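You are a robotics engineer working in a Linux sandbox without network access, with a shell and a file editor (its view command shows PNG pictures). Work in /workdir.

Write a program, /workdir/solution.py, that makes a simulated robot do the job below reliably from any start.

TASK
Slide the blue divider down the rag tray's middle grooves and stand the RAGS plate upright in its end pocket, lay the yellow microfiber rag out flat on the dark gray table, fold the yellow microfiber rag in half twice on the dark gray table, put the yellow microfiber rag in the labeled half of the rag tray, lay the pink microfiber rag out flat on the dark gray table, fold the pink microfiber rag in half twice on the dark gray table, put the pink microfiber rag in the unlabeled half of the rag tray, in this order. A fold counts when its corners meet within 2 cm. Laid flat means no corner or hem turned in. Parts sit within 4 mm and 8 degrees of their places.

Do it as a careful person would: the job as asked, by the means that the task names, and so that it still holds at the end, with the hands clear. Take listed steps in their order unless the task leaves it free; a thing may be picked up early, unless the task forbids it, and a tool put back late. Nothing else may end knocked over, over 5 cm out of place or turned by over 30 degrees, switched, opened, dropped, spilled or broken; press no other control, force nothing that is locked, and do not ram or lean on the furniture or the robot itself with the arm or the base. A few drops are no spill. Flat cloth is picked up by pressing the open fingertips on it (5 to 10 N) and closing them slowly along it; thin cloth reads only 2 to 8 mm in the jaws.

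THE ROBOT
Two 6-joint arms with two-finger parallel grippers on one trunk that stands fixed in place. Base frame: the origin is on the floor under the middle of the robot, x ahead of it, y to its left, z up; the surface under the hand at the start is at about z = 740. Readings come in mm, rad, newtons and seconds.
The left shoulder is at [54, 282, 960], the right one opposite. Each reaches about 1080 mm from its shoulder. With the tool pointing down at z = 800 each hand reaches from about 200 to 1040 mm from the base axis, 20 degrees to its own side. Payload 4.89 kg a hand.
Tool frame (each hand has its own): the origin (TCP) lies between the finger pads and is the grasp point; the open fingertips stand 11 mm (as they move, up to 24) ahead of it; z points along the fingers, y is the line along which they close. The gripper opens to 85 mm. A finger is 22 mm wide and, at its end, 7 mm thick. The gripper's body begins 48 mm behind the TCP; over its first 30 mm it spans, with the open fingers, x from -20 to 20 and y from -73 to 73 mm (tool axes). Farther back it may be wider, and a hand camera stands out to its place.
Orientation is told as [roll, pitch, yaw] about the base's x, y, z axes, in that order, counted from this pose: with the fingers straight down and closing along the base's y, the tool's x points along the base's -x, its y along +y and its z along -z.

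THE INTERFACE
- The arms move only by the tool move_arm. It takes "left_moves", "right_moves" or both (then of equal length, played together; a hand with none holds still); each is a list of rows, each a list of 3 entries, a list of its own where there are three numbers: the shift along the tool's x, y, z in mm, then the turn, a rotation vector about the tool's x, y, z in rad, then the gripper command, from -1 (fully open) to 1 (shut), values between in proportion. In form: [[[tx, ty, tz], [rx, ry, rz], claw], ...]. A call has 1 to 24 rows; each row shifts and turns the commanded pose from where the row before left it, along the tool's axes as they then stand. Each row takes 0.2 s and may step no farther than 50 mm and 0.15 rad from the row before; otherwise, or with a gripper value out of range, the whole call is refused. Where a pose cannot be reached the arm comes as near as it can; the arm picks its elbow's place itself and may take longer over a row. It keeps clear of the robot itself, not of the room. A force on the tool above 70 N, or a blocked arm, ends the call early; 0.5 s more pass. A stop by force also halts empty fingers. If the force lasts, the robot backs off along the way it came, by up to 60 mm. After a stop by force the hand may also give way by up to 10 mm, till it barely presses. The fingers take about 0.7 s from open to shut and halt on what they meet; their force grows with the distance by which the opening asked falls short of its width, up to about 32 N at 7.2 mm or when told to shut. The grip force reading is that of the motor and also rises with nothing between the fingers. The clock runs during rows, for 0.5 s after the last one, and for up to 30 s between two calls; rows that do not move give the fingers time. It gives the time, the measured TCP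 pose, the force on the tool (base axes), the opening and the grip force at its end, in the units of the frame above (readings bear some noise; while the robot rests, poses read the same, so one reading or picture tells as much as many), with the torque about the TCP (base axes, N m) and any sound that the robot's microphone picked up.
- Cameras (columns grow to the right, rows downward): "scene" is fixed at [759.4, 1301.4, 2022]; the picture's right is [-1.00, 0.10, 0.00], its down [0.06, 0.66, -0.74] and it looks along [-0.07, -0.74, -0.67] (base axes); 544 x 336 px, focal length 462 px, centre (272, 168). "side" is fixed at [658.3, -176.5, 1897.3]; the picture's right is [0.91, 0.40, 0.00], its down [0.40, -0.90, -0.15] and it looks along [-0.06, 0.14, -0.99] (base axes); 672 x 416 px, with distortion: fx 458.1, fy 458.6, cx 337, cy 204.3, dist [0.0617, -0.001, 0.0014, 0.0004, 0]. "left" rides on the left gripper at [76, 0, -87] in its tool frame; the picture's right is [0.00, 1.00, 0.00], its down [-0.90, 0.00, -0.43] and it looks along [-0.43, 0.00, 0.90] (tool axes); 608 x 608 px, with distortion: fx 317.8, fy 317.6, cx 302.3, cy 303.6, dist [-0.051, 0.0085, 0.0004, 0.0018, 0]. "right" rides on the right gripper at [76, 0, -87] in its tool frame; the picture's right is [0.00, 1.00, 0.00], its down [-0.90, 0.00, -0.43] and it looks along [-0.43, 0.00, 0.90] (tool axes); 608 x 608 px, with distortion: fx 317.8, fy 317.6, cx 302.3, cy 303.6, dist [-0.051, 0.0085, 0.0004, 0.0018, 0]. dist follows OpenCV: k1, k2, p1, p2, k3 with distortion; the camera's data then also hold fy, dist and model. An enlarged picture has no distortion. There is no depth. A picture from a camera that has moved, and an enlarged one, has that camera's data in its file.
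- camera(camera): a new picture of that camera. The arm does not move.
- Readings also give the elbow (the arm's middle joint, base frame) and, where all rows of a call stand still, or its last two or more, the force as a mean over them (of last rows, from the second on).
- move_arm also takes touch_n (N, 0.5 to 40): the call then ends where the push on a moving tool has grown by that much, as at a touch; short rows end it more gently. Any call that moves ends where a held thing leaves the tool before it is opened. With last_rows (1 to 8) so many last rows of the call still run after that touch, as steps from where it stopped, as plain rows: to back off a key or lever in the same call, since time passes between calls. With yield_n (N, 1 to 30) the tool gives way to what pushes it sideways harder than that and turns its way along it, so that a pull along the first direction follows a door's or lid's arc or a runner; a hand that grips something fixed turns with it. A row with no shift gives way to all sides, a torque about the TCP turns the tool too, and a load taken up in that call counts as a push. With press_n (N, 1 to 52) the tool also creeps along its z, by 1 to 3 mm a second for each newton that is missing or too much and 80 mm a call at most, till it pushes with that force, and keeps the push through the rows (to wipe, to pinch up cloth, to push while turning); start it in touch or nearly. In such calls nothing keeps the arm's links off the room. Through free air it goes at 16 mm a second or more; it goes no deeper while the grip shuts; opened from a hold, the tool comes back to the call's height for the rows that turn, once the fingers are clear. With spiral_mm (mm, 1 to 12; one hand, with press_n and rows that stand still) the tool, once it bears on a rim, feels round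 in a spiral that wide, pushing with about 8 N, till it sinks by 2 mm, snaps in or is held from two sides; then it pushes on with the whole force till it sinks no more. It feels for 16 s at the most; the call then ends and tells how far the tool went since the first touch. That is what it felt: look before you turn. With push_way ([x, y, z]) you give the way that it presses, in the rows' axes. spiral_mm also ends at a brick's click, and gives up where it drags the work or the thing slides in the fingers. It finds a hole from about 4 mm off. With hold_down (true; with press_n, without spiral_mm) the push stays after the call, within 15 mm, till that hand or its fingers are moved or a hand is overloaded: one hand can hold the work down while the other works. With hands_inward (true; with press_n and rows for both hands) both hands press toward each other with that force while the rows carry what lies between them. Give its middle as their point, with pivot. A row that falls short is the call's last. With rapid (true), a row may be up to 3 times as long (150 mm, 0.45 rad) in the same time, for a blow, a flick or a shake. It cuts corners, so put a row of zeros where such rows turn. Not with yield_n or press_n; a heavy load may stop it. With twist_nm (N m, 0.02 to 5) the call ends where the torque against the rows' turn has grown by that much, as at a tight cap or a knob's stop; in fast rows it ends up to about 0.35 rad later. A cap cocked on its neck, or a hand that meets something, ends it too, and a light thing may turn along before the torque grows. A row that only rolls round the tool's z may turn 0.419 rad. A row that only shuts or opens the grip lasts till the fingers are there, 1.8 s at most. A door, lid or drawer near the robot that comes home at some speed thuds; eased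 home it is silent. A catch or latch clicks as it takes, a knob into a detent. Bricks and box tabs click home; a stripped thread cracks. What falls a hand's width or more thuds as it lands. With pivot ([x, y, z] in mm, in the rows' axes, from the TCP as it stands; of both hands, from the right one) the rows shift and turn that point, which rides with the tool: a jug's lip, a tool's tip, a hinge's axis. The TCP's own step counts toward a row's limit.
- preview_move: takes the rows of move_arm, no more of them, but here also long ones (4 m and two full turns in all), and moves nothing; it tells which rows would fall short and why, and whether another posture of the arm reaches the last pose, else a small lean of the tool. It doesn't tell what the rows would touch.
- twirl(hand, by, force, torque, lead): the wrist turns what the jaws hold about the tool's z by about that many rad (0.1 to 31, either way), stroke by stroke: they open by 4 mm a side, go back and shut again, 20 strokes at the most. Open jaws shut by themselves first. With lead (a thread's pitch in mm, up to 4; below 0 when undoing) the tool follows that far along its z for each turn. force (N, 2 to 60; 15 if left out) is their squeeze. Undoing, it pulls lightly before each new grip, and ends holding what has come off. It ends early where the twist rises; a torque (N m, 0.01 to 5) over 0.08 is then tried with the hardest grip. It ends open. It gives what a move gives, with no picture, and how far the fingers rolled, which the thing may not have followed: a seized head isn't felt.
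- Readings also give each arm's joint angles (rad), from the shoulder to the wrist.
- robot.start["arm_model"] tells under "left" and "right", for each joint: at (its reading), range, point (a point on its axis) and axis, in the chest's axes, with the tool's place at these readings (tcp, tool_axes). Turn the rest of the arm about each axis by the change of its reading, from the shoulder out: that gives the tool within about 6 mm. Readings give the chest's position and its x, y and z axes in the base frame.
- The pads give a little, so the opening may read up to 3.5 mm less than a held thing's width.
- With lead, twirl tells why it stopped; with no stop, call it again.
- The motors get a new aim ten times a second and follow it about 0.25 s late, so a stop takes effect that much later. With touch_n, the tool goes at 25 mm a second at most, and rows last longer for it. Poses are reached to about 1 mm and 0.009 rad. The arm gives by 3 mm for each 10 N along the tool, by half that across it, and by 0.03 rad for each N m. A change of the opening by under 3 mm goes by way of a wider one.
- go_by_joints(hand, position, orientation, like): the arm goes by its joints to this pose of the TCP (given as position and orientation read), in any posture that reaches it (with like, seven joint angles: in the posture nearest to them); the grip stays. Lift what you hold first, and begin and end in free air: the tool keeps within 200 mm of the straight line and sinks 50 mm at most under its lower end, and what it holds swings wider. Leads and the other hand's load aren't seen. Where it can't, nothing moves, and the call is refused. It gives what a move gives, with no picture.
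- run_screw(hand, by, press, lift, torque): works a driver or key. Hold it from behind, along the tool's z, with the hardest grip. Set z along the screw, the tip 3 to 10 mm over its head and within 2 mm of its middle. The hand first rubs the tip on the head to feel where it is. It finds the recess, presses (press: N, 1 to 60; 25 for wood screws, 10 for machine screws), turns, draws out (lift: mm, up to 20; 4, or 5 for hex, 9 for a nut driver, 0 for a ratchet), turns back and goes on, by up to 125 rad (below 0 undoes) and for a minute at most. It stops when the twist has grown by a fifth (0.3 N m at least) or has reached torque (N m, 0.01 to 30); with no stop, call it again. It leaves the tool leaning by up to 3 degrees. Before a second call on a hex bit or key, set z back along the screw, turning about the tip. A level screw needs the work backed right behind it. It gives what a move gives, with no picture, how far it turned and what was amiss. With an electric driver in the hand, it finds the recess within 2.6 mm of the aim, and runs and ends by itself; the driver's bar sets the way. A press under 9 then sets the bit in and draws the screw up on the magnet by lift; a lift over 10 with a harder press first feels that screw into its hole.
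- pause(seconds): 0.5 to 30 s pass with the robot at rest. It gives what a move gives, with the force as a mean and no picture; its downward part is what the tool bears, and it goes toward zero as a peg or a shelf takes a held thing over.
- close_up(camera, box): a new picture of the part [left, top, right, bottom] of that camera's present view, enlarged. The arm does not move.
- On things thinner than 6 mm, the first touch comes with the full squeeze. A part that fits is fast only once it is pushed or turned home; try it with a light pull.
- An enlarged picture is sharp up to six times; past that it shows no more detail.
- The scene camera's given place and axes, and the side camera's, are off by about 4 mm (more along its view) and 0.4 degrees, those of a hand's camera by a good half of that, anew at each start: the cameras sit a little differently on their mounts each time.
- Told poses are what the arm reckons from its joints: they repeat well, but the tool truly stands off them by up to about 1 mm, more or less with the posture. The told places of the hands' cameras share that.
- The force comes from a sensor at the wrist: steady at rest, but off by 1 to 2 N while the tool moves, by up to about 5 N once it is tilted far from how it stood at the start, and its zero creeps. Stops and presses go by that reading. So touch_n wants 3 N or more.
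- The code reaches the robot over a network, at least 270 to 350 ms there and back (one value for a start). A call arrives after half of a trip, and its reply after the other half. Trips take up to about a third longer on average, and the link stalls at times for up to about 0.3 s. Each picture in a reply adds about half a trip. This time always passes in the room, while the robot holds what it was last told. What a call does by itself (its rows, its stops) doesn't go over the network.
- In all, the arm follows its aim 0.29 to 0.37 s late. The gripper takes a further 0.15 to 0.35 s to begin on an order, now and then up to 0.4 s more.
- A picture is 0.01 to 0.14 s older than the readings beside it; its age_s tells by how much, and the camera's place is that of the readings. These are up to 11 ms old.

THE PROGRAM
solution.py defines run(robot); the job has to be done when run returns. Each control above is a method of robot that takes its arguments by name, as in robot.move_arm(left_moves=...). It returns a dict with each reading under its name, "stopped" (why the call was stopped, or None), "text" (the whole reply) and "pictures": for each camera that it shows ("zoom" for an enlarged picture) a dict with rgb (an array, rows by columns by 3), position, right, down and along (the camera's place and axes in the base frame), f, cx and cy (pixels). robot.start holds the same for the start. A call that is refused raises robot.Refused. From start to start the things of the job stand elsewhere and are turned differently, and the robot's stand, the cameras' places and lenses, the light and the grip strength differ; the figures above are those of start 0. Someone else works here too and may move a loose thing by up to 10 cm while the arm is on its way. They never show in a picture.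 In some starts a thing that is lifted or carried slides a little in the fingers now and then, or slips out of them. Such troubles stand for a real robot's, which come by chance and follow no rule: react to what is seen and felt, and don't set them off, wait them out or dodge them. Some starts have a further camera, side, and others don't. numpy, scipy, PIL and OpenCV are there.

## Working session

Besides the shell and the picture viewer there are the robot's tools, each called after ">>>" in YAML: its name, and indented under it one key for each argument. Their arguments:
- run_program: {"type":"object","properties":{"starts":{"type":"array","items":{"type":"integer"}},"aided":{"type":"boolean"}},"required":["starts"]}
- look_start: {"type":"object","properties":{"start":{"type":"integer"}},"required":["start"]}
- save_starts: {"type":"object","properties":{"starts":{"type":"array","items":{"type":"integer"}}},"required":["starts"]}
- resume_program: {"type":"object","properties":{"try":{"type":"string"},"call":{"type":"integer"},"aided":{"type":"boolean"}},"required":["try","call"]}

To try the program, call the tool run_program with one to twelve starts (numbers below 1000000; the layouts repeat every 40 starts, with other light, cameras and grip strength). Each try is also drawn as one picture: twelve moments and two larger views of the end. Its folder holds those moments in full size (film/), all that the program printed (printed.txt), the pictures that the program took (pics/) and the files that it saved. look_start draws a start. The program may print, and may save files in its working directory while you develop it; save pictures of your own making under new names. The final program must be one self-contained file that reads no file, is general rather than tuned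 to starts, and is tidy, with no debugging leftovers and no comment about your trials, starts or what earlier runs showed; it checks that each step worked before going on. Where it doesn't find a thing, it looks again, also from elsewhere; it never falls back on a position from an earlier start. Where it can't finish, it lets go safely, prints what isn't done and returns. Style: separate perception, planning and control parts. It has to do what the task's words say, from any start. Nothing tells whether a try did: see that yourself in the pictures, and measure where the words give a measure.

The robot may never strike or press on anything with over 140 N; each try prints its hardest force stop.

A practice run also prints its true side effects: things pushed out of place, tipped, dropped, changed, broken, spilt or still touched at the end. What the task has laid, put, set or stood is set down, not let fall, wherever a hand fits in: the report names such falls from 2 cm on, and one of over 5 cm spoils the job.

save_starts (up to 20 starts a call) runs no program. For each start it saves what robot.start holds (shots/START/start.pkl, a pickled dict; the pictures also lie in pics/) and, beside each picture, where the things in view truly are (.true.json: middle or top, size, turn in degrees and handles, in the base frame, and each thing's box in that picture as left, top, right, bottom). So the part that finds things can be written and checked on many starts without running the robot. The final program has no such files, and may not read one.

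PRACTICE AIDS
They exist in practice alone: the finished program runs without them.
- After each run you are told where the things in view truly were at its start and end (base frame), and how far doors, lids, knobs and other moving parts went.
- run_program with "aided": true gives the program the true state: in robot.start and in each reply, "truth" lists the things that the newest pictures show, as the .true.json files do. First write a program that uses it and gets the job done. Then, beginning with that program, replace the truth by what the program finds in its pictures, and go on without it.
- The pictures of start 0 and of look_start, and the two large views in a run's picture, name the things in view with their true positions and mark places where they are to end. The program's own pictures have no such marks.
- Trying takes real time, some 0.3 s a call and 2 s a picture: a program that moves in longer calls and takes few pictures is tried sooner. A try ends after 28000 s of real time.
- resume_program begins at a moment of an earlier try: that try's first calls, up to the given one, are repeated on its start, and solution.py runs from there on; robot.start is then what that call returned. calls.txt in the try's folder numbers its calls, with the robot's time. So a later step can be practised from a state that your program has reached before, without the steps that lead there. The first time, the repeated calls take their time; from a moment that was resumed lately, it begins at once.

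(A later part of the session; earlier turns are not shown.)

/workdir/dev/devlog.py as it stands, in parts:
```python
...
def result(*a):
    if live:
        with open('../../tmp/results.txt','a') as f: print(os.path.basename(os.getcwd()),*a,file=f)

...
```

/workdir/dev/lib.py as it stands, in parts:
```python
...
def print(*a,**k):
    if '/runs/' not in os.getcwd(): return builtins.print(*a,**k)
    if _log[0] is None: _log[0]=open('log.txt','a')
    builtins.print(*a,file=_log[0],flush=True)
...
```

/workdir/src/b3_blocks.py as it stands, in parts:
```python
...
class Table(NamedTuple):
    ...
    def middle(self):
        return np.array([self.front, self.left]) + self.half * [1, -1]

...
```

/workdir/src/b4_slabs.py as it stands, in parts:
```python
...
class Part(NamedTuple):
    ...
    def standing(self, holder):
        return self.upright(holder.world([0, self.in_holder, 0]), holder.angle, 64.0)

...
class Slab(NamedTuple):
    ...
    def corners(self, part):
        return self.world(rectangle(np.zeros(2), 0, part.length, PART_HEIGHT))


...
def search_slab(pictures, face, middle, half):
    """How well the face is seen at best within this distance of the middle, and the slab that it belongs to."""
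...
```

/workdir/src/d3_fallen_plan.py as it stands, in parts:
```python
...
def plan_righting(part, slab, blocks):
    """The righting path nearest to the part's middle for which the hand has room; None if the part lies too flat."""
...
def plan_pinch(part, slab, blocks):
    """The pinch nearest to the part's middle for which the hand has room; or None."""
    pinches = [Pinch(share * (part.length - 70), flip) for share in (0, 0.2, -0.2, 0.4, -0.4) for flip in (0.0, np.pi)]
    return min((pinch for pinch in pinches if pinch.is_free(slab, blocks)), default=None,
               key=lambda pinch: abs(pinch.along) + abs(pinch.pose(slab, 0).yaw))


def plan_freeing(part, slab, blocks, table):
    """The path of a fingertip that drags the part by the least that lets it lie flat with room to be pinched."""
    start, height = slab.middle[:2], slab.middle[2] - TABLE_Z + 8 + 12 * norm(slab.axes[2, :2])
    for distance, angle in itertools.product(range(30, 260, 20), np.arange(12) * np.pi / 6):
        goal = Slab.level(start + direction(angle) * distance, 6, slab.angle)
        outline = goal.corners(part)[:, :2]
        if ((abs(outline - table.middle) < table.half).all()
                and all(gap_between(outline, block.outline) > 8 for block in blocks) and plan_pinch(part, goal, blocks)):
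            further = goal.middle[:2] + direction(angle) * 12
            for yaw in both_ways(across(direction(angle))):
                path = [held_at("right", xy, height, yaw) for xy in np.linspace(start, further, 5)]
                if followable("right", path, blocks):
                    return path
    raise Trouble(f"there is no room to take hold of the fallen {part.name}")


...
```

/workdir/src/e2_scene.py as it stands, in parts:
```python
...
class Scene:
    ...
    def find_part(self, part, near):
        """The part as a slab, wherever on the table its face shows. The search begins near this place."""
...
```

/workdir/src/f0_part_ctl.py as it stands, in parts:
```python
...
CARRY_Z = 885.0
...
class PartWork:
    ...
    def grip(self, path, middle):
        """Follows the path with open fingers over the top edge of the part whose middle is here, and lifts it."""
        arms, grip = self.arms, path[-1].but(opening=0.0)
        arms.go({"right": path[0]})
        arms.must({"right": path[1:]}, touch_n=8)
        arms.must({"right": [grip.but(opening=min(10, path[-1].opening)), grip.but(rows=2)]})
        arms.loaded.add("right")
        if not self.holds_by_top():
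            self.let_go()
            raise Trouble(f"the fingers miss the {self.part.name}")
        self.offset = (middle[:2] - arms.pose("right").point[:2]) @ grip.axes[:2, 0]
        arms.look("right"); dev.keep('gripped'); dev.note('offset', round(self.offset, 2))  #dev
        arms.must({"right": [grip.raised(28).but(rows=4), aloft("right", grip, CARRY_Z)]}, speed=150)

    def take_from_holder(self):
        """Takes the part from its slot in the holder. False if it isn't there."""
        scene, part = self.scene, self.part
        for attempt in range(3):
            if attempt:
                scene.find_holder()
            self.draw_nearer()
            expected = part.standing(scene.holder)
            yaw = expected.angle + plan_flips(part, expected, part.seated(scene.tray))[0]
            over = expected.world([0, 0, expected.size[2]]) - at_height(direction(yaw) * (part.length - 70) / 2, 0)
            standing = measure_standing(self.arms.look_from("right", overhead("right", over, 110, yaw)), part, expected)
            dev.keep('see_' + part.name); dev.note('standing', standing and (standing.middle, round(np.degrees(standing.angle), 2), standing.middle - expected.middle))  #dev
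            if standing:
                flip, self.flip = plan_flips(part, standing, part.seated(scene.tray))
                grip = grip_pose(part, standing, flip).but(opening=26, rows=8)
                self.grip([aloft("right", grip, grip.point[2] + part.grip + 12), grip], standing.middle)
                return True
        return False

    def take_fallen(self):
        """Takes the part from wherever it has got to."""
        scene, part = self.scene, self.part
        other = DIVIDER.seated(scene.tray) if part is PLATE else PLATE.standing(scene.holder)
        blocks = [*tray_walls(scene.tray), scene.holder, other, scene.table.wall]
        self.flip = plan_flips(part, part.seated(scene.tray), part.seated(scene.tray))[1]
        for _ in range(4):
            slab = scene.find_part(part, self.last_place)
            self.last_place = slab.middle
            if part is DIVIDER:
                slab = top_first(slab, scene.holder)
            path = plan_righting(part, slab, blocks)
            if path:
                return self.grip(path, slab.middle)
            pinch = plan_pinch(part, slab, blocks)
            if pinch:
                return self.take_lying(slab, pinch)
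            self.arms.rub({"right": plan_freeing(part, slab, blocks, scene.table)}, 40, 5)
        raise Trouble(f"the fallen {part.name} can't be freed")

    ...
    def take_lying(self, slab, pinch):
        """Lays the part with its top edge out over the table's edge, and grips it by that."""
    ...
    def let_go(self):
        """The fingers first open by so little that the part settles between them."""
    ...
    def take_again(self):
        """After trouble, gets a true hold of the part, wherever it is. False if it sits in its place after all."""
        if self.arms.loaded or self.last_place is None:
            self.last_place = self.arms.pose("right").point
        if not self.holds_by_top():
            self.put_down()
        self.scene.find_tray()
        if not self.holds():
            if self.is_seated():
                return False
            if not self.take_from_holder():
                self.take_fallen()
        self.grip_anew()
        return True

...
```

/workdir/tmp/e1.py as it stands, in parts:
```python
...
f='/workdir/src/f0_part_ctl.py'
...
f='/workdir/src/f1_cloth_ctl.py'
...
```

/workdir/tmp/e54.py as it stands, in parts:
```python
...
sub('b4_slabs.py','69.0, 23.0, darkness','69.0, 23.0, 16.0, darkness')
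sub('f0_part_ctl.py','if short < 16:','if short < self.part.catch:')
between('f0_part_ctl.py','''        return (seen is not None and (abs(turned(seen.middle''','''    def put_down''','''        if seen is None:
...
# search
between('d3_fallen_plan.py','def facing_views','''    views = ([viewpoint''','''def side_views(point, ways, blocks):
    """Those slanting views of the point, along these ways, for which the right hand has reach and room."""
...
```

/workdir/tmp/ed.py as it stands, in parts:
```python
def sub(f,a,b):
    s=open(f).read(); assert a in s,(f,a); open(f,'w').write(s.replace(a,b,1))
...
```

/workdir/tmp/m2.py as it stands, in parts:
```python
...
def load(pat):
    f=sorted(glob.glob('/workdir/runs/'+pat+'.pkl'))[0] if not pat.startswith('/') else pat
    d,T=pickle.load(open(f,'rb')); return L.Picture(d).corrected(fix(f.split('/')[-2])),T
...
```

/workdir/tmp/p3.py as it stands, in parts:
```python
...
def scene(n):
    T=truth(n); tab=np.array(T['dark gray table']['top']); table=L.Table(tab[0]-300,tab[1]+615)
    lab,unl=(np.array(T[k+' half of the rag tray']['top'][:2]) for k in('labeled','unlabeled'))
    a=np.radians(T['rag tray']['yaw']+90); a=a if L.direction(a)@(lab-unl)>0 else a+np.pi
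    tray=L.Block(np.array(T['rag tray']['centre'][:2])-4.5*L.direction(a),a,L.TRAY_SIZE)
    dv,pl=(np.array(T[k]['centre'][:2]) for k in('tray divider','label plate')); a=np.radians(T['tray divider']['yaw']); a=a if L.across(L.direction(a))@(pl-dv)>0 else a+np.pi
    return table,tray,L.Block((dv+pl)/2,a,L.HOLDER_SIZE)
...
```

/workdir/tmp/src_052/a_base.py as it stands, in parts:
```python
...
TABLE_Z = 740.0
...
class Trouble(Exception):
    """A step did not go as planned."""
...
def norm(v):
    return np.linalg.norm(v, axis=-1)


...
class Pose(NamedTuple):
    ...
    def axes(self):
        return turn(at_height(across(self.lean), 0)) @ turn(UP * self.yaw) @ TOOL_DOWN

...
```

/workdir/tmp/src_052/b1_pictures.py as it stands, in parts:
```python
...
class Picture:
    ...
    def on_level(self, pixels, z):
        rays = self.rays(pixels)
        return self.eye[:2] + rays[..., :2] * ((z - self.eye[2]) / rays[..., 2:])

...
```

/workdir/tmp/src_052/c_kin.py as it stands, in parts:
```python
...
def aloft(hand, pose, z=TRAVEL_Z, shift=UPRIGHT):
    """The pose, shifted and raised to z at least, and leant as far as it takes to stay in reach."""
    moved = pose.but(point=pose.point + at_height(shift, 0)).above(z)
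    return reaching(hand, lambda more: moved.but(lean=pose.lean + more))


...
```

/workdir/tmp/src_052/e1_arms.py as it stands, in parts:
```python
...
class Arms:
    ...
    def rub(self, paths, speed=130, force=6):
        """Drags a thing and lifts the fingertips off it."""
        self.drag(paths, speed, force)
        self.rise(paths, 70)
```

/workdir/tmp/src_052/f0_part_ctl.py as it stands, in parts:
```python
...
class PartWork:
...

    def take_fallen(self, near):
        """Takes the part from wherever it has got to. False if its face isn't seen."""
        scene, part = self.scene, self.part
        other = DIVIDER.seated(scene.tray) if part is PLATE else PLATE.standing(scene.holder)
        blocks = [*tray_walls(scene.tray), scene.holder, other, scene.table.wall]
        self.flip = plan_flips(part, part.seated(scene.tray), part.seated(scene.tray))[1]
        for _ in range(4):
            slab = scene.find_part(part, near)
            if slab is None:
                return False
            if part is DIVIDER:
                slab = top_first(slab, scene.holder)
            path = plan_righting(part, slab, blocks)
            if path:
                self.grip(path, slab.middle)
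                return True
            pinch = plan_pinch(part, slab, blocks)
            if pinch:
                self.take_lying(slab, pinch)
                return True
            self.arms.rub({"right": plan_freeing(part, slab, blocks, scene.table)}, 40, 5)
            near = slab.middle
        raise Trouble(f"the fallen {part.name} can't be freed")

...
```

```bash
cd /workdir; cat src/e1_arms.py src/e2_scene.py src/c_kin.py
```

```text
# ---------------------------------------------------------------- control: the arms

def each(things, pick):
    return {h: pick(thing) for h, thing in things.items()}


class Arms:
    """Plays paths of poses on the robot and keeps its newest readings."""

    def __init__(self, robot):
        self.robot = robot
        self.reading = robot.start
        self.fixes = {h: np.zeros(6) for h in HANDS}
        self.loaded = set()
        self.asked = {h: 0.0 if self.width(h) < 12 else min(85.0, self.width(h)) for h in HANDS}

    def width(self, hand):
        return self.reading[hand + "_gripper_width"]

    def force(self, hand):
        return np.array(self.reading[hand + "_ft_force"])

    def pose(self, hand):
        axes = Rotation.from_euler("xyz", self.reading[hand + "_orientation"]).as_matrix() @ TOOL_DOWN
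        point = np.array(self.reading[hand + "_position"], float)
        return unwound(hand, Pose(point, *yaw_and_lean(axes), self.asked[hand]))

    def aim(self, hand):
        """The commanded pose: the measured one, less what the arm gives to a load."""
        pose, force = self.pose(hand), self.force(hand)
        if norm(force) < 4:
            return pose
        return pose.but(point=pose.point - pose.axes @ ([0.15, 0.15, 0.3] * (force @ pose.axes)))

    def aims(self):
        return {h: self.aim(h) for h in HANDS}

    @staticmethod
    def _rows(hands, poses):
        return {h + "_moves": [
            [((b[h].point - a[h].point) @ a[h].axes).tolist(),
             Rotation.from_matrix(a[h].axes.T @ b[h].axes).as_rotvec().tolist(),
             float(np.clip(1 - b[h].opening / 42.5, -1, 1))] for a, b in zip(poses, poses[1:])] for h in hands}

    def move(self, paths, speed=220, **options):
        """Plays the paths. Returns None if they were played to their ends, else what ended them."""
        rapid = {"rapid": True} if speed > 240 else {}
        starts = self.aims()
        poses = [starts, *steps(starts, paths, speed / 5, 0.33 if rapid else 0.135)]
        for first in range(0, len(poses) - 1, 24):
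            part = poses[first:first + 25]
            self.reading = self.robot.move_arm(**self._rows(paths, part), **rapid, **options)
            why = self.reading["stopped"] or "".join(re.findall(r".*out of reach.*", self.reading["text"]))
            row = re.search(r"row (\d+)", why)
            last = part[min(int(row[1]), len(part) - 1)] if row else part[-1]
            self.asked.update({h: last[h].opening for h in paths})
            dev.moved(self, paths, len(part) - 1, why, options)  #dev
            if why:
                return why
        return None

    def look(self, hand, box=None):
        if box is None:
            data = self.robot.camera(camera=hand)["pictures"][hand]
        else:
            data = self.robot.close_up(camera=hand, box=[int(round(b)) for b in box])["pictures"]["zoom"]
        return Picture(data).corrected(self.fixes.get(hand, np.zeros(6)))

    def must(self, paths, **options):
        why = self.move(paths, **options)
        if why:
            raise Trouble(why)

    def rise(self, hands, by):
        """Lifts empty hands off what they touch."""
        goals = {h: [self.aim(h).raised(by)] for h in hands}
        if "left the tool" in (self.move(goals) or ""):
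            self.move(goals)

    def go(self, goals, still=()):
        """Takes the hands to their goals through free air. One with no goal goes to rest, unless it is to be still."""
        starts = self.aims()
        goals = {h: goals.get(h) or rest_pose(h, goals.values()) for h in HANDS if h not in still}
        goals.update({h: goals[h].but(opening=self.asked[h]) for h in self.loaded})
        for paths in ways_through_air(starts, goals):
            if passable(starts, paths):
                return self.must(paths, speed=220 if self.loaded else 420)
        raise Trouble("no clear way for the arms")

    def look_from(self, hand, pose):
        self.go({hand: pose})
        return self.look(hand)

    def drag(self, paths, speed, force=6):
        """Sets fingertips on a thing and moves it along with them."""
        self.go({h: aloft(h, path[0].raised(70), TABLE_Z) for h, path in paths.items()})
        self.must(each(paths, lambda p: p[:1]))
        self.must(each(paths, lambda p: [p[0].but(rows=5)]), press_n=force)
        sunk = {h: self.aim(h).point[2] - path[0].point[2] for h, path in paths.items()}
        self.move({h: [pose.raised(sunk[h]) for pose in path[1:]] for h, path in paths.items()}, speed, press_n=force)

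    def rub(self, paths, speed=130, force=6):
        """Drags a thing and lifts the fingertips off it."""
        self.drag(paths, speed, force)
        self.rise(paths, 70)


# ---------------------------------------------------------------- control: looking round

def retried(step, times=3):
    """Runs step(attempt) till it ends without trouble."""
    for attempt in range(times):
        try:
            return step(attempt)
        except Trouble as trouble:
            dev.note('RETRY', step.__name__, trouble); dev.result('RETRY', step.__name__, trouble)  #dev
            if attempt == times - 1:
                raise


class Scene:
    """Finds the things on the table with the hands' cameras and keeps where they were last seen."""

    def __init__(self, arms):
        self.arms = arms
        self.table = self.tray = self.holder = None
        self.spot = self.fold_y = None
        self.dragged = {"holder": np.zeros(2), "tray": np.zeros(2)}

    @property
    def blocks(self):
        return [self.tray, self.holder, self.table.wall]

    def half_middle(self, labeled):
        return self.tray.world([95 if labeled else -95, 0, 0])[:2]

    def survey(self, attempt):
        """Finds the table, the tray and the holder, and how the cameras truly sit on the hands."""
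        arms = self.arms
        arms.go(WIDE_VIEWS[attempt])
        wide = {h: arms.look(h) for h in HANDS}
        front = table_edge(wide["right"], AHEAD, (280, 700), (-300, 0))
        self.table = Table(front, table_edge(wide["left"], LEFT, (400, 850), (front + 20, front + 260)))
        self.tray = self.search_tray([wide["right"]])
        self.calibrate_on_tray()
        self.calibrate_on_edge()
        self.holder = self.search_holder([wide["right"], wide["left"]])

    def pictures(self):
        return (self.arms.look_from(hand, pose) for hand, pose in lookouts(self.table))

    def search(self, feature, size, least, see, taken=(), beside=None):
        """Searches the table for a block till see(block) finds it there from close by."""
        for picture in itertools.chain(taken, self.pictures()):
            block, score = search_block(picture, feature, size, self.table.middle, self.table.half, beside)
            dev.note('search', size, block.middle, round(score, 2))  #dev
            block = see(block) if score > least else None
            if block:
                return block
        raise Trouble("a thing is not to be found on the table")

    def search_tray(self, taken=()):
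        return self.search(brightness, TRAY_SIZE, 0.5, self.see_tray, taken)

    def search_holder(self, taken=()):
        return self.search(woodiness, HOLDER_SIZE, 0.28, self.see_holder, taken, self.tray)

    def see_tray(self, tray):
        picture = self.arms.look_from("right", overhead("right", tray.world([0, 0, 0]), 290, crosswise(tray)))
        found, score = search_block(picture, brightness, TRAY_SIZE, tray.middle, 320)
        return measure_block(picture, brightness, found.facing(tray.angle), 3.5) if score > 0.4 else None

    def see_holder(self, holder):
        """The holder, with the divider at its back. Once the divider is out, it is taken to face as before."""
        for _ in range(3):
            picture = self.arms.look_from("right", overhead("right", holder.world([0, 0, 0]), 190, crosswise(holder)))
            before = holder
            holder, score = search_block(picture, woodiness, HOLDER_SIZE, holder.middle, 240, self.tray)
            dev.keep('holder'); dev.note('holder', holder.middle, round(np.degrees(holder.angle), 1), round(score, 2), divider_contrast(picture, holder), divider_contrast(picture, holder.reversed()))  #dev
            if score > 0.38 and norm(holder.middle - before.middle) < 30:
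                if self.holder:
                    return holder.facing(self.holder.angle)
                holder = max(holder, holder.reversed(), key=lambda block: divider_contrast(picture, block))
                return holder if divider_contrast(picture, holder) > 20 else None
        return None

    def find_tray(self):
        tray = self.see_tray(self.tray) or self.search_tray()
        self.tray = tray.facing(self.tray.angle)
        return self.tray

    def find_holder(self):
        self.holder = self.see_holder(self.holder) or self.search_holder()
        return self.holder

    def drag(self, name, by):
        """Drags the tray or the holder over the table and keeps count of how far it has come."""
        find = self.find_tray if name == "tray" else self.find_holder
        block = find()
        self.arms.rub({"right": shift_path(block, block.shifted(by))}, 60, 12)
        self.dragged[name] = self.dragged[name] + find().middle - block.middle

    def put_back(self, _attempt):
        """Takes what has been drawn nearer back to where it stood."""
        for name in self.dragged:
            if norm(self.dragged[name]) > 25:
                self.drag(name, -self.dragged[name])
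                dev.result('back', name, self.dragged[name])  #dev
            if norm(self.dragged[name]) > 25:
                raise Trouble(f"the {name} is not back in its place")

    def calibrate_on_tray(self):
        """Views of the tray from opposite sides tell the right camera's fix and the end that has the pocket."""
        arms, tray = self.arms, self.tray
        arms.fixes["right"] = np.zeros(6)
        views = ((0, 200, 0), (135, 260, 0), (-135, 260, np.pi), (0, 200, np.pi))
        pictures = [arms.look_from("right", overhead("right", tray.world([along, 0, 0]), distance, crosswise(tray) + flip))
                    for along, distance, flip in views]
        found = camera_fix(pictures, tray)
        if found is None:
            raise Trouble("the views of the tray disagree")
        fix, tray = found
        dev.note('fix', fix[:3], np.degrees(fix[3:]) * 10)  #dev
        arms.fixes["right"] = fix
        ends = [(pocket_contrast(picture.corrected(fix), block), block)
                for picture, block in zip(pictures[1:], (tray, tray.reversed()))]
        dev.note('pocket', [round(float(e[0]), 2) for e in ends])  #dev
        self.tray = max(ends, key=lambda end: end[0])[1]

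    def calibrate_on_edge(self):
        """The right camera measures the table's front edge, and the left one is set to see it there too."""
        arms, front = self.arms, self.table.front
        arms.fixes["left"] = np.zeros(6)
        arms.go({h: viewpoint(h, at_height([front + 100, y], TABLE_Z), distance)
                 for h, y, distance in (("left", 200, 305), ("right", -90, 200))})
        pictures = {h: arms.look(h) for h in HANDS}
        edges = {h: table_edge(pictures[h], AHEAD, (front - 25, front + 25), (-60, 140)) for h in HANDS}
        arms.fixes["left"][:3] = pictures["left"].axes[:, 0] * (edges["right"] - edges["left"])
        self.table = self.table._replace(front=edges["right"])
        dev.note('edge', round(front, 1), {h: round(e, 1) for h, e in edges.items()}, round(self.table.left))  #dev

    def choose_work_places(self):
        self.spot, self.fold_y = work_places(self.table, self.blocks)

    def find_rag(self, colour):
        """The rag's outline, wherever it lies on the table."""
        for hand, pose in sorted(lookouts(self.table), key=lambda lookout: lookout[0]):
            outline = rag_outline(self.arms.look_from(hand, pose), colour, self.table.middle, self.table.half + 30, 2.0)
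            if outline is not None:
                return outline
        raise Trouble(f"the {colour} rag is not on the table")

    def find_part(self, part, near):
        """The part as a slab, wherever on the table its face shows. The search begins near this place."""
        def on_table(slab):
            return (abs(slab.middle - at_height(self.table.middle, TABLE_Z + 40)) < [*self.table.half, 55]).all()

        first = (self.arms.look_from("right", pose) for pose in search_views(near, self.blocks))
        for picture in itertools.chain(first, self.pictures()):
            score, seen = search_slab([picture], part.face, picture.on_level(picture.size * [0.5, 0.38], TABLE_Z), 380)
            dev.keep('search_' + part.name); dev.note('slab', round(score, 2), seen.middle, seen.axes[:, 2] * 10)  #dev
            views = facing_views(part, seen, self.blocks) if score > 0.78 and on_table(seen) else []
            if views:
                near_by = [self.arms.look_from("right", pose) for pose in views]
                score, seen = search_slab(near_by, part.face, seen.middle, 50 + part.length)
                dev.keep('close_' + part.name); dev.note('slab', round(score, 2), seen.middle, seen.axes[:, 2] * 10)  #dev
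                if score > 0.86 and on_table(seen):
                    return seen
        raise Trouble(f"the {part.name} is not to be found on the table")


# ---------------------------------------------------------------- planning: the arms

ARM_BASE = {"left": np.array([60.0, 420.0, 960.0]), "right": np.array([60.0, -420.0, 960.0])}
UPPER_ARM, FOREARM = 425.0, 392.0
WRIST_RANGE = 2.98


class Posture(NamedTuple):
    spare_reach: float
    swivel: float
    roll: float
    links: np.ndarray


def posture(hand, pose):
    """The arm's elbow-up posture for a pose, with its wrist, forearm and upper arm as balls (x, y, z, radius)."""
    mirror = np.array([1.0, -SIDE[hand], 1.0])
    axes = pose.axes
    tool_x, tool_z = mirror * axes[:, 0], mirror * axes[:, 2]
    wrist = mirror * (pose.point - ARM_BASE[hand]) - 242 * tool_z
    swivel = heading(wrist) - np.arcsin(min(1.0, 134 / norm(wrist[:2])))
    out = np.array([np.cos(swivel), np.sin(swivel), 0.0])
    inward = np.array([-out[1], out[0], 0.0])
    link = unit(np.cross(tool_z, inward))
    joint = wrist - 100 * link
    span = np.hypot(joint @ out, joint[2])
    bend = np.arccos(np.clip((UPPER_ARM ** 2 + span ** 2 - FOREARM ** 2) / (2 * UPPER_ARM * span), -1, 1))
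    rise = np.arctan2(joint[2], joint @ out) + bend
    elbow = UPPER_ARM * (np.cos(rise) * out + np.sin(rise) * UP)
    forearm = np.linspace(joint - 127 * inward, elbow, 5)
    upper_arm = np.linspace(0 * elbow, elbow, 7)[:5] + 138 * inward
    balls = ARM_BASE[hand] + mirror * np.vstack([wrist, joint, joint - 64 * inward, forearm, upper_arm])
    roll = np.arctan2(-tool_x @ np.cross(tool_z, link), -tool_x @ link)
    return Posture(UPPER_ARM + FOREARM - span, swivel, roll, np.column_stack([balls, np.full(len(balls), 62.0)]))


def hand_balls(pose):
    """The gripper and its camera as balls (x, y, z, radius)."""
    half = pose.opening / 2
    balls = np.array([[0, s * y, z, r] for s in (1, -1) for y, z, r in (
        (half + 3, tip_reach(pose.opening) - 12, 12), (half + 12, -20, 17), (34 + 0.4 * half, -60, 24))]
        + [[0, 0, -100, 44], [0, 0, -150, 48], [0, 0, -195, 50], [76, 0, -95, 34]], float)
    balls[:, :3] = pose.point + balls[:, :3] @ pose.axes.T
    return balls


def clearance(poses):
    """The gap between the two arms."""
    a, b = (np.vstack([hand_balls(poses[h]), posture(h, poses[h]).links]) for h in HANDS)
    return (norm(a[:, None, :3] - b[None, :, :3]) - a[:, None, 3] - b[None, :, 3]).min()


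def unwound(hand, pose):
    """The same pose with the yaw that the wrist reaches without passing its stop."""
    arm = posture(hand, pose)
    yaw = SIDE[hand] * (arm.roll - arm.swivel)
    return pose._replace(yaw=yaw + wrap(pose.yaw - yaw))


def within_reach(hand, pose):
    arm = posture(hand, pose)
    wrist, joint = arm.links[:2, :3]
    cramped = (UPPER_ARM + FOREARM - arm.spare_reach < (160 if joint[2] > 905 else 178)
               or norm(wrist[:2] - ARM_BASE[hand][:2]) < 170)
    on_trunk = arm.links[1:4, 0].min() < 235 and joint[2] < 865
    return arm.spare_reach > 14 and abs(arm.roll) < WRIST_RANGE and not cramped and not on_trunk


def clear_of(blocks, hand, pose):
    balls = np.vstack([hand_balls(pose), posture(hand, pose).links])
    return all((block.distance(balls[:, :3]) > balls[:, 3]).all() for block in blocks)


def reaching(hand, make, sideways=None, most=0.75):
    """make(lean) with the least lean toward the arm's base that brings it in reach.

    With sideways, the wrist leans only along that line."""
    way = unit(ARM_BASE[hand][:2] - make(UPRIGHT).point[:2])
    if sideways is not None:
        way = sideways * np.sign(sideways @ way)
    for amount in np.arange(0, most, 0.05):
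        pose = make(way * amount)
        if posture(hand, pose).spare_reach > 20:
            break
    return pose


def steps(starts, paths, length=45.0, angle=0.135):
    """Cuts paths (hand: poses, played together) into rows of at most this length and angle."""
    now = dict(starts)
    for goals in itertools.zip_longest(*paths.values()):
        goals = {h: now[h].but() if g is None else unwound(h, g) for h, g in zip(paths, goals)}
        count = int(np.ceil(max(
            max(g.rows, norm(g.point - now[h].point) / length,
                np.hypot(g.yaw - now[h].yaw, norm(g.lean - now[h].lean)) / angle)
            for h, g in goals.items())))
        for row in range(1, count + 1):
            yield {**now, **{h: now[h].toward(g, row / count) for h, g in goals.items()}}
        now.update(goals)


def passable(starts, paths, gap=8.0):
    """Whether the arms reach all along these paths and keep clear of each other."""
    if not all(within_reach(h, pose) for h, path in paths.items() for pose in path[1:]):
        return False
    gap = min(gap, clearance(starts) - 1)
    return all(clearance(row) > gap and all(abs(posture(h, row[h]).roll) < WRIST_RANGE + 0.05 for h in paths)
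               for row in steps(starts, paths, 60, 0.4))


def untwisted(hand, path):
    """Whether the wrist can follow the path's yaws without a turn the long way round."""
    return np.ptp([unwound(hand, pose).yaw - pose.yaw for pose in path]) < 0.1


def followable(hand, path, blocks=()):
    return untwisted(hand, path) and all(within_reach(hand, pose) and clear_of(blocks, hand, pose) for pose in path)


TRAVEL_Z = 860.0


def rest_pose(hand, others=()):
    """Where an idle hand waits, well aside of these poses of the other one."""
    aside = max([430.0, *(SIDE[hand] * pose.point[1] + 350 for pose in others)])
    return Pose(np.array([480.0, SIDE[hand] * aside, 1000.0]))


def aloft(hand, pose, z=TRAVEL_Z, shift=UPRIGHT):
    """The pose, shifted and raised to z at least, and leant as far as it takes to stay in reach."""
    moved = pose.but(point=pose.point + at_height(shift, 0)).above(z)
    return reaching(hand, lambda more: moved.but(lean=pose.lean + more))


def ways_through_air(starts, goals):
    """Paths to the goals, the shortest first: straight, with the hands drawn apart to turn, by way of rest."""
    rise = {h: aloft(h, starts[h], np.clip(goals[h].point[2], TRAVEL_Z - 30, TRAVEL_Z)) for h in goals}
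    over = {h: aloft(h, goals[h], TRAVEL_Z - 30) for h in goals}
    yield {h: [rise[h], over[h], goals[h]] for h in goals}

    def apart(poses, by):
        left, right = (poses.get(h, starts[h]).point[:2] for h in HANDS)
        return {h: aloft(h, poses[h], shift=unit(left - right) * SIDE[h] * by) for h in goals}

    for by in (50, 110):
        first, second = apart(rise, by), apart(over, by)
        yield {h: [rise[h], first[h], second[h], over[h], goals[h]] for h in goals}
    first, second = apart(rise, 40), apart(over, 40)
    yield {h: [rise[h], first[h], rest_pose(h).but(opening=goals[h].opening), second[h], goals[h]] for h in goals}
```

```bash
cd /workdir; cat src/b3_blocks.py src/d0_part_plan.py; cat tmp/t_p.py tmp/m9.py
```

```text
# ---------------------------------------------------------------- perception: table, tray and holder

TABLE_SIZE = np.array([600.0, 1230.0])
TRAY_SIZE = np.array([384.0, 196.0, 48.5])
HOLDER_SIZE = np.array([210.0, 75.0, 28.0])
CAMERA_DOUBT = np.array([2.5, 2.5, 2.5, 0.005, 0.005, 0.005])


class Table(NamedTuple):
    front: float
    left: float
    half = TABLE_SIZE / 2

    @property
    def back(self):
        return self.front + TABLE_SIZE[0]

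    @property
    def middle(self):
        return np.array([self.front, self.left]) + self.half * [1, -1]

    @property
    def wall(self):
        return Block(np.array([self.back + 110, self.middle[1]]), 0.0, np.array([200.0, 4000.0, 2000.0]))


def brightness(rgb):
    return rgb.astype(np.float32).mean(-1)


def darkness(rgb):
    return -brightness(rgb)


def light_strokes(rgb):
    """How much brighter thin lines are than what is round them, glare and all, but not on wood or rags."""
    strokes = cv2.morphologyEx(cv2.GaussianBlur(brightness(rgb), (0, 0), 0.6), cv2.MORPH_TOPHAT, np.ones((13, 13)))
    return strokes * (cv2.erode(tint(cv2.GaussianBlur(rgb, (0, 0), 1.0)), np.ones((3, 3))) > -14)


def coldness(rgb):
    return rgb[..., 2].astype(np.float32) - rgb[..., 0]


def tint(rgb):
    """How much bluer than red a colour is, in light and in shadow alike."""
    return 100 * coldness(rgb) / (rgb[..., 2].astype(np.float32) + rgb[..., 0] + 20)


def blueness(rgb):
    return 5 * np.clip(tint(rgb) - 18, 0, 14)


def woodiness(rgb):
    rags = cv2.dilate((colour_mask(rgb, "yellow") | colour_mask(rgb, "pink")).astype(np.uint8), np.ones((5, 5)))
    return np.clip(-coldness(rgb), 0, None) * (1 - rags)


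def table_edge(picture, outward, span, along):
    """How far along `outward`, within the span, the colour changes most all along this stretch of the table's plane."""
    places = np.arange(*span, 0.5)
    points = at_height(np.outer(places, outward)[:, None] + np.outer(np.linspace(*along, 60), abs(across(outward))), TABLE_Z)
    colours = picture.colours(points, picture.rgb.astype(np.float32))
    change = ndimage.gaussian_filter1d(colours, 3, axis=0, order=1) / (ndimage.gaussian_filter1d(colours, 3, axis=0) + 10)
    shown = ndimage.minimum_filter1d(picture.shows(points), 25, axis=0)
    at, steepness = steepest_drops(norm(np.median(change * shown[..., None], axis=1))[None].cumsum(1) * -1, 0.5)
    if steepness[0] < 0.02:
        raise Trouble("the table's edge is not in view")
    return span[0] + 0.5 * at[0]


def search_block(picture, feature, size, middle, half, beside=None):
    """Where a top of this size, off the block beside it, stands out most, and what share of its outline shows there."""
    grain = 3.0
    top = TopView(picture, middle, half, TABLE_Z + size[2], grain)
    free = beside is None or beside.distance(at_height(top.points, TABLE_Z)) > size[1] / 3
    image = cv2.GaussianBlur(feature(top.rgb), (0, 0), 1.0)
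    slope = -np.stack(np.gradient(image), -1) * cv2.erode(top.shown.astype(np.uint8), np.ones((7, 7)))[..., None]
    slope = (slope / np.hypot(norm(slope), 6)[..., None]).astype(np.float32)
    radius = int(norm(size[:2]) / 2 / grain) + 2
    best = (-1.0, None)
    for angle in np.arange(0, np.pi, 2 * grain / size[0]):
        kernel = np.zeros((2 * radius + 1, 2 * radius + 1, 2), np.float32)
        corners = rectangle(np.zeros(2), angle, *size[:2]) / grain
        for a, b in zip(np.roll(corners, 1, 0), corners):
            rows, columns = np.round(radius - np.linspace(a, b, int(norm(b - a)))).astype(int).T
            kernel[rows, columns] = across(unit(b - a))
        score = free * sum(cv2.filter2D(slope[..., i], -1, kernel[..., i], borderType=cv2.BORDER_CONSTANT) for i in (0, 1))
        at = np.unravel_index(score.argmax(), score.shape)
        if score[at] / norm(kernel).sum() > best[0]:
            best = score[at] / norm(kernel).sum(), Block(top.points[at], angle, size)
    return best[::-1]


class Edges(NamedTuple):
    """Pixels on the edges of a block's top, with the side (0 to 3, in quarter turns) that each belongs to."""
    picture: Picture
    pixels: np.ndarray
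    sides: np.ndarray

    def offsets(self, block, fix=np.zeros(6)):
        """How far outside the block's outline these edges lie."""
        points = self.picture.corrected(fix).on_level(self.pixels, TABLE_Z + block.size[2]) - block.middle
        return (points * direction(block.angle + self.sides * np.pi / 2)).sum(-1) - block.size[self.sides % 2] / 2

    def confirm(self, block, tolerance, fix=np.zeros(6)):
        """Whether edges lie on the block's outline both along and across it."""
        agree = self.sides[abs(self.offsets(block, fix)) < tolerance]
        return min((agree % 2 == 0).sum(), (agree % 2 == 1).sum()) >= 12


def steepest_drops(profiles, smoothing):
    """For each profile, where it falls most steeply, in steps, and how steeply."""
    drop = -ndimage.gaussian_filter1d(profiles, smoothing, axis=1, order=1, mode="nearest")
    at = drop[:, 1:-1].argmax(1) + 1
    before, peak, after = (drop[np.arange(len(at)), at + i] for i in (-1, 0, 1))
    inner = peak > np.maximum(drop[:, 0], drop[:, -1])
    return at + 0.5 * (after - before) / np.maximum(2 * peak - before - after, 1e-6) * inner, peak * inner


def find_edges(picture, feature, block, reach):
    """The top's edges within this reach of where they are expected, on the sides whose faces the camera can't see."""
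    image, z = feature(picture.rgb), TABLE_Z + block.size[2]
    step = 0.4 * (picture.eye[2] - z) / picture.focal[0]
    offsets = np.arange(-reach, reach, step)
    shares = np.linspace(-1, 1, 50)
    pixels, sides = [np.zeros((0, 2))], [np.zeros(0, int)]
    for side in range(4):
        outward, half = direction(block.angle + side * np.pi / 2), block.size[side % 2] / 2
        if (picture.eye[:2] - block.middle) @ outward > half + 1:
            continue
        extent = block.size[1 - side % 2] / 2
        line = block.middle + outward * half + np.outer(shares * (extent - min(12, extent * 0.6)), across(outward))
        points = at_height(line[:, None] + np.outer(offsets, outward), z)
        at, drop = steepest_drops(picture.colours(points, image), 2.0)
        good = picture.shows(points).all(1) & (drop > max(1.2, 0.3 * np.percentile(drop, 75)))
        if block.size is TRAY_SIZE and side % 2 == 0 and reach > 4:
            good &= abs(shares) > 0.48
        pixels.append(picture.pixels(at_height(line + np.outer(at * step - reach, outward), z))[good])
        sides.append(np.full(good.sum(), side))
    return Edges(picture, np.vstack(pixels), np.hstack(sides))


def fit_edges(views, block, doubt=CAMERA_DOUBT * 1e-3):
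    """The block's place and the camera's fix, within its doubt, that suit the edges of all views best."""
    def placed(x):
        return Block(block.middle + x[:2], block.angle + x[2] / 100, block.size)

    def misfit(x):
        return np.hstack([*(edges.offsets(placed(x), x[3:] * doubt) for edges in views), 0.3 * x[3:], 0.01 * x[:3]])

    x = optimize.least_squares(misfit, np.zeros(9), loss="soft_l1", f_scale=0.25).x
    return placed(x), x[3:] * doubt


def measure_block(picture, feature, block, tolerance=1.5):
    """The block's exact place, from a rough one; None unless its edges show both along and across."""
    for reach in (9, 9, 3):
        edges = find_edges(picture, feature, block, reach)
        block, _ = fit_edges([edges], block)
    return block if edges.confirm(block, tolerance) else None


def camera_fix(pictures, tray):
    """How the camera truly sits on the hand, from views of the tray all round; None if they don't agree."""
    fix = np.zeros(6)
    for reach in (22, 8, 3):
        views = [find_edges(picture.corrected(fix), brightness, tray, reach)._replace(picture=picture) for picture in pictures]
        tray, fix = fit_edges(views, tray, CAMERA_DOUBT)
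    return (fix, tray) if all(edges.confirm(tray, 0.8, fix) for edges in views) else None


def pocket_contrast(picture, tray):
    """How much the pocket's frame stands out from the table at the end of the tray that its angle points to."""
    def level(spans):
        points = [[[u, v, 30] for span in spans for v in np.linspace(*span, 10)] for u in np.arange(199, 201.6, 0.5)]
        return np.median(brightness(picture.colours(tray.world(points))), axis=1) + 5

    return np.log(level([(-34, 34)]) / level([(-62, -48), (48, 62)])).max()


def divider_contrast(picture, holder):
    """How much bluer than the rest it is where the divider would stand in the holder."""
    points = [[[u, v, 62] for u in (-80, -70, -60, -50, 50, 60, 70, 80)] for v in np.arange(-30, -14, 0.5)]
    return np.median(coldness(picture.colours(holder.world(points))), axis=1).max()


# ---------------------------------------------------------------- planning: looking, sliding and the flat parts

WIDE_VIEWS = [{h: Pose(np.array([x, SIDE[h] * y, 1180.0]), 0.0, AHEAD * 0.2) for h in HANDS}
              for x, y in ((560, 300), (620, 380), (500, 240))]


def held_at(hand, xy, height, yaw, lean=UPRIGHT, opening=0.0, rows=1):
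    return reaching(hand, lambda more: tips_at(xy, height, yaw, lean + more, opening, rows))


def viewpoint(hand, target, distance, yaw=0.0):
    """The open hand that points at the target from this far, as upright as its reach allows."""
    return reaching(hand, lambda lean: Pose(target - Pose(None, yaw, lean).axes[:, 2] * distance, yaw, lean))


def overhead(hand, point, distance, yaw):
    """The viewpoint, at about this yaw, that has the camera over the point."""
    poses = [viewpoint(hand, point + at_height(direction(yaw + slew) * CAMERA_AHEAD, 0), distance, yaw + slew)
             for slew in (0, 0.35, -0.35)]
    return next((pose for pose in poses if within_reach(hand, pose)), poses[0])


def slanting_view(hand, point, way):
    """The open hand that looks at the point along this level way, at a low angle."""
    def pose(more):
        lean = more - way * 0.7
        return Pose(point - Pose(None, heading(way), lean).axes[:, 2] * 150, heading(way), lean)

    return reaching(hand, pose)


def crosswise(block):
    """The yaw across the block at which the camera is on the robot's side."""
    return min(wrap(block.angle + np.array([0.5, -0.5]) * np.pi), key=abs)


def lookouts(table):
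    """Hands and viewpoints from which all of the table is seen."""
    for x, y in ((260, -330), (340, -30), (260, 330), (400, -400), (400, 330), (160, 30)):
        hand = "left" if y > 0 else "right"
        yield hand, viewpoint(hand, at_height([table.front + x, y], TABLE_Z), 400)


def standing_at(hand, xy, yaw, opening, splay=0.0):
    """Open fingertips that stand level just over the table; the wrist leans only across their closing line."""
    sideways = direction(yaw)
    lean = reaching(hand, lambda more: tips_at(xy, 70, yaw, sideways * splay + more, opening), sideways).lean
    return tips_at(xy, 6, yaw, lean, opening)


def both_ways(way):
    """The two yaws at which the fingers close along this way, the smaller first."""
    return sorted(wrap(closing_along(way) + np.array([0, np.pi])), key=abs)


def slide_path(hand, places, swing, line):
    """Open fingertips, set down along this line, shift a thing to the second place, turn it and shift it on."""
    start, pivot, goal = places
    stops = ([(xy, 0) for xy in np.linspace(start, pivot, 3)]
             + [(pivot, twist) for twist in np.linspace(0, swing, 2 + int(abs(swing) / 0.4))[1:]] + [(goal, swing)])
    paths = [[standing_at(hand, xy, yaw + twist, 84) for xy, twist in stops] for yaw in both_ways(line)]
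    return min((path for path in paths if followable(hand, path)), default=None,
               key=lambda path: abs(path[0].yaw + path[-1].yaw))


def upright_slide(hand, places, swing, line):
    """Of the slides with the fingertips more or less along this line, one that leans little; or None."""
    paths = [(abs(slew) / 4, slide_path(hand, places, swing, turned(line, slew))) for slew in (0, 0.8, -0.8, 1.6)]
    costs = [(cost + max(norm(pose.lean) for pose in path), path) for cost, path in paths if path]
    return min(costs, key=lambda option: option[0])[1] if costs else None


def shift_path(block, goal):
    """Open fingertips, set on the holder between its parts or on the tray's floor, take it to the goal."""
    if block.size is HOLDER_SIZE:
        spots, height, lines = [[0, 6, 0]], HOLDER_SIZE[2], [0]
    else:
        spots, height, lines = [[96, 0, 0], [-96, 0, 0]], 3, [0, np.pi / 2]
    spot = min(spots, key=lambda spot: norm(block.world(spot) - ARM_BASE["right"]))
    start, end = block.world(spot)[:2], goal.world(spot)[:2]
    for line in lines:
        path = slide_path("right", (start, end, end), wrap(goal.angle - block.angle), direction(block.angle + line))
        if path:
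            return [pose.raised(height) for pose in path]
    raise Trouble("it is too far away to be drawn nearer")


def grip_pose(part, block, flip=0.0):
    """The upright hand that holds the part by the middle of its top edge."""
    return Pose(at_height(block.middle, TABLE_Z + block.size[2] - part.grip + tip_reach(part.thickness)),
                block.angle + flip, UPRIGHT, 0.0)


def corner_first(seat):
    """The plate goes into its pocket by one corner and is righted against that end, so that the other can't catch.

    Returns the poses over the pocket and with the corner in it, and the path that rights the plate."""
    way = seat.axes[:2, 0] * np.sign(seat.axes[:2, 0] @ (ARM_BASE["right"] - seat.point)[:2])
    corner = at_height(way * PLATE.length / 2, PLATE.grip - PART_HEIGHT - tip_reach(PLATE.thickness))

    def pose(inward, up, tilt, rows=1):
        lean = way * tilt
        shift = at_height(-way * inward, up) + corner - turn(at_height(across(lean), 0)) @ corner
        return seat.but(point=seat.point + shift, lean=lean, rows=rows)

    return pose(4, 53, 0.28), pose(4, 12, 0.28), [pose(-1.2, 12, 0.13, 4), pose(-0.5, 12, 0, 4)]


def feeling_path(caught):
    """A part that has caught on its groove's edge bears on it lightly and feels from side to side for the gap."""
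    return [caught.but(point=caught.point + caught.axes @ [0, aside, 1.3], rows=3) for aside in (0, 1.8, -1.8, 1.2, 0)]


def reach_shift(pose, block, others, table):
    """The least shift of the block over free table that brings the pose, which goes with it, well within reach."""
    if posture("right", pose).spare_reach > 15:
        return None
    nearer = unit(ARM_BASE["right"][:2] - pose.point[:2])
    for distance, slew in itertools.product(range(10, 200, 10), (0, 0.4, -0.4, 0.8, -0.8, 1.1, -1.1)):
        shift = turned(nearer, slew) * distance
        outline = block.shifted(shift).outline
        swept = hull(np.vstack([block.outline, outline]))
        if (posture("right", pose.but(point=pose.point + at_height(shift, 0))).spare_reach > 25
                and (abs(outline - table.middle) < table.half).all()
                and all(gap_between(swept, other.outline) > 4 for other in others)):
            return shift
    raise Trouble("there is no room to draw it nearer")


def plan_flips(part, standing, goal):
    """Whether the hand is turned round where it takes the part and where it puts it. The plate's front ends outward."""
    options = []
    for flips in itertools.product((0.0, np.pi), repeat=2):
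        poses = [unwound("right", grip_pose(part, block, flip)) for block, flip in zip((standing, goal), flips)]
        if all(within_reach("right", pose) for pose in poses):
            travel = abs(poses[0].yaw - poses[1].yaw) + 0.3 * abs(poses[0].yaw)
            options.append((part is PLATE and flips[0] != flips[1], travel, flips))
    if not options:
        raise Trouble(f"the hand doesn't reach the {part.name} upright")
    return min(options)[-1]


def run(robot):
    robot = dev.Spy(robot)
    arms = Arms(robot); scene = Scene(arms)
    import pickle
    near = arms.pose("right").point
    T = {t['name']: t for t in pickle.load(open(f'/workdir/shots/{dev.n % 40}/truth.pkl', 'rb'))}
    tab = np.array(T['dark gray table']['top']); scene.table = Table(tab[0] - 300, tab[1] + 615)
    dv, pl = (np.array(T[k]['centre'][:2]) for k in ('tray divider', 'label plate')); a = np.radians(T['tray divider']['yaw'])
    a = a if across(direction(a)) @ (pl - dv) > 0 else a + np.pi
    scene.holder = Block((dv + pl) / 2, a, HOLDER_SIZE)
    scene.tray = scene.search_tray(); scene.calibrate_on_tray(); scene.calibrate_on_edge(); scene.find_holder()
    W = PartWork(arms, scene, PLATE); W.last_place = near
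    try:
        retried(lambda k: W.install(k + 1), 4)
        print("fitted")
    except Trouble as e:
        print(e)
    arms.go({})
from m2 import *
import time,multiprocessing as mp
def one(f):
    pic,T=load(f); part=L.PLATE
    s,slab=L.search_slab([pic],part.face,pic.on_level(pic.size*[0.5,0.38],740),380); return f"{f[14:42]} {s:.2f} {slab.middle.round()} {slab.axes[:,2].round(1)}"
fs=[f for p in sys.argv[1:] for f in sorted(glob.glob('/workdir/runs/'+p+'.pkl'))]
with mp.Pool(4) as p: print('\n'.join(p.map(one,fs)))
```

```bash
cd /workdir; cat > tmp/e90.py <<'EOF'
from ed import *
sub('d3_fallen_plan.py','''    start, height = slab.middle[:2], slab.middle[2] - TABLE_Z + 8 + 12 * norm(slab.axes[2, :2])
''','''    start, steep = slab.middle[:2], slab.axes[2, 2] < 0.6
    height = (slab.corners(part)[:, 2].max() if steep else slab.middle[2] + 12 * norm(slab.axes[2, :2])) + 8 - TABLE_Z
''')
sub('f0_part_ctl.py','''        """Follows the path with open fingers over the top edge of the part whose middle is here, and lifts it."""
''','''        """Takes open fingers along the path over the top edge of the part, and lifts it. False if they miss it."""
''')
sub('f0_part_ctl.py','''            self.let_go()
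            raise Trouble(f"the fingers miss the {self.part.name}")
''','''            dev.result('MISS', self.part.name)  #dev
            self.let_go()
            return False
''')
sub('f0_part_ctl.py','''aloft("right", grip, CARRY_Z)]}, speed=150)

''','''aloft("right", grip, CARRY_Z)]}, speed=150)
        return True

''')
sub('f0_part_ctl.py','''                self.grip([aloft("right", grip, grip.point[2] + part.grip + 12), grip], standing.middle)
                return True
''','''                if self.grip([aloft("right", grip, grip.point[2] + part.grip + 12), grip], standing.middle):
                    return True
''')
sub('f0_part_ctl.py','''    def take_fallen(self):
        """Takes the part from wherever it has got to."""
''','''    def take_fallen(self, near):
        """Takes the part from wherever it has got to, most likely near this place."""
''')
sub('f0_part_ctl.py','''            slab = scene.find_part(part, self.last_place)
            self.last_place = slab.middle
''','''            slab = scene.find_part(part, near)
            near = self.last_place = slab.middle
''')
sub('f0_part_ctl.py','''            path = plan_righting(part, slab, blocks)
            if path:
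                return self.grip(path, slab.middle)
            pinch = plan_pinch(part, slab, blocks)
            if pinch:
                return self.take_lying(slab, pinch)
            self.arms.rub({"right": plan_freeing(part, slab, blocks, scene.table)}, 40, 5)
''','''            righting, pinch = plan_righting(part, slab, blocks), plan_pinch(part, slab, blocks)
            if righting:
                if self.grip(righting, slab.middle):
                    return
            elif pinch:
                return self.take_lying(slab, pinch)
            else:
                self.arms.rub({"right": plan_freeing(part, slab, blocks, scene.table)}, 40, 5)
''')
sub('f0_part_ctl.py','''            if not self.take_from_holder():
                self.take_fallen()
''','''            near = self.last_place
            if not self.take_from_holder():
                self.take_fallen(near)
''')
EOF
cd src; PYTHONPATH=../tmp python3 ../tmp/e90.py; cd ..; python3 build.py; cat > tmp/m10.py <<'EOF'
from m2 import *
import time,multiprocessing as mp
def one(f):
    pic,T=load(f); part=L.PLATE
    t=[x for x in T if x['name']=='label plate'] if isinstance(T,list) else [T.get('label plate')]
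    s,slab=L.search_slab([pic],part.face,pic.on_level(pic.size*[0.5,0.38],770),120); return f"{f[14:42]} {s:.2f} {slab.middle.round()} {slab.axes[:,2].round(1)}"
fs=[f for p in sys.argv[1:] for f in sorted(glob.glob('/workdir/runs/'+p+'.pkl'))]
with mp.Pool(4) as p: print('\n'.join(p.map(one,fs)))
EOF
cat tmp/m2.py; ls runs/052_start243 | head -60
```

```text
2434 lines
from p3 import *
import pickle,glob,sys,re
def fix(run):
    l=[l for l in open(f'/workdir/runs/{run}/log.txt') if l.startswith('fix')]
    if not l: return np.zeros(6)
    v=np.array([float(x) for x in re.findall(r'-?\d+\.?\d*',l[-1])]); return np.r_[v[:3],np.radians(v[3:6]/10)]
def load(pat):
    f=sorted(glob.glob('/workdir/runs/'+pat+'.pkl'))[0] if not pat.startswith('/') else pat
    d,T=pickle.load(open(f,'rb')); return L.Picture(d).corrected(fix(f.split('/')[-2])),T
if __name__=='__main__':
    P,T=load('048_start217/06*'); b=L.PLATE.standing(L.Block(np.array([849.3,-119.1]),np.radians(60.6),L.HOLDER_SIZE)); print(b)
    for r in (9,9,3):
        e=L.find_edges(P,L.darkness,b,r); print([(k,e.offsets(b)[e.sides==k].round(1)[::6]) for k in range(4)]); b,_=L.fit_edges([e],b); print(b)
01_holder.jpg
01_holder.pkl
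02_holder.jpg
02_holder.pkl
03_holder.jpg
03_holder.pkl
04_holder.jpg
04_holder.pkl
05_see_divider.jpg
05_see_divider.pkl
06_gripped.jpg
06_gripped.pkl
07_hover.jpg
07_hover.pkl
08_seated.jpg
08_seated.pkl
09_see_plate.jpg
09_see_plate.pkl
10_gripped.jpg
10_gripped.pkl
11_seated.jpg
11_seated.pkl
12_search_plate.jpg
12_search_plate.pkl
13_close_plate.jpg
13_close_plate.pkl
14_seated.jpg
14_seated.pkl
15_search_plate.jpg
15_search_plate.pkl
16_search_plate.jpg
16_search_plate.pkl
17_close_plate.jpg
17_close_plate.pkl
18_seated.jpg
18_seated.pkl
19_search_plate.jpg
19_search_plate.pkl
20_search_plate.jpg
20_search_plate.pkl
21_close_plate.jpg
21_close_plate.pkl
22_edge_plate.jpg
22_edge_plate.pkl
23_edged_plate.jpg
23_edged_plate.pkl
24_anew_plate.jpg
24_anew_plate.pkl
25_seated.jpg
25_seated.pkl
26_search_plate.jpg
26_search_plate.pkl
27_search_plate.jpg
27_search_plate.pkl
28_search_plate.jpg
28_search_plate.pkl
29_close_plate.jpg
29_close_plate.pkl
30_gripped.jpg
30_gripped.pkl
```

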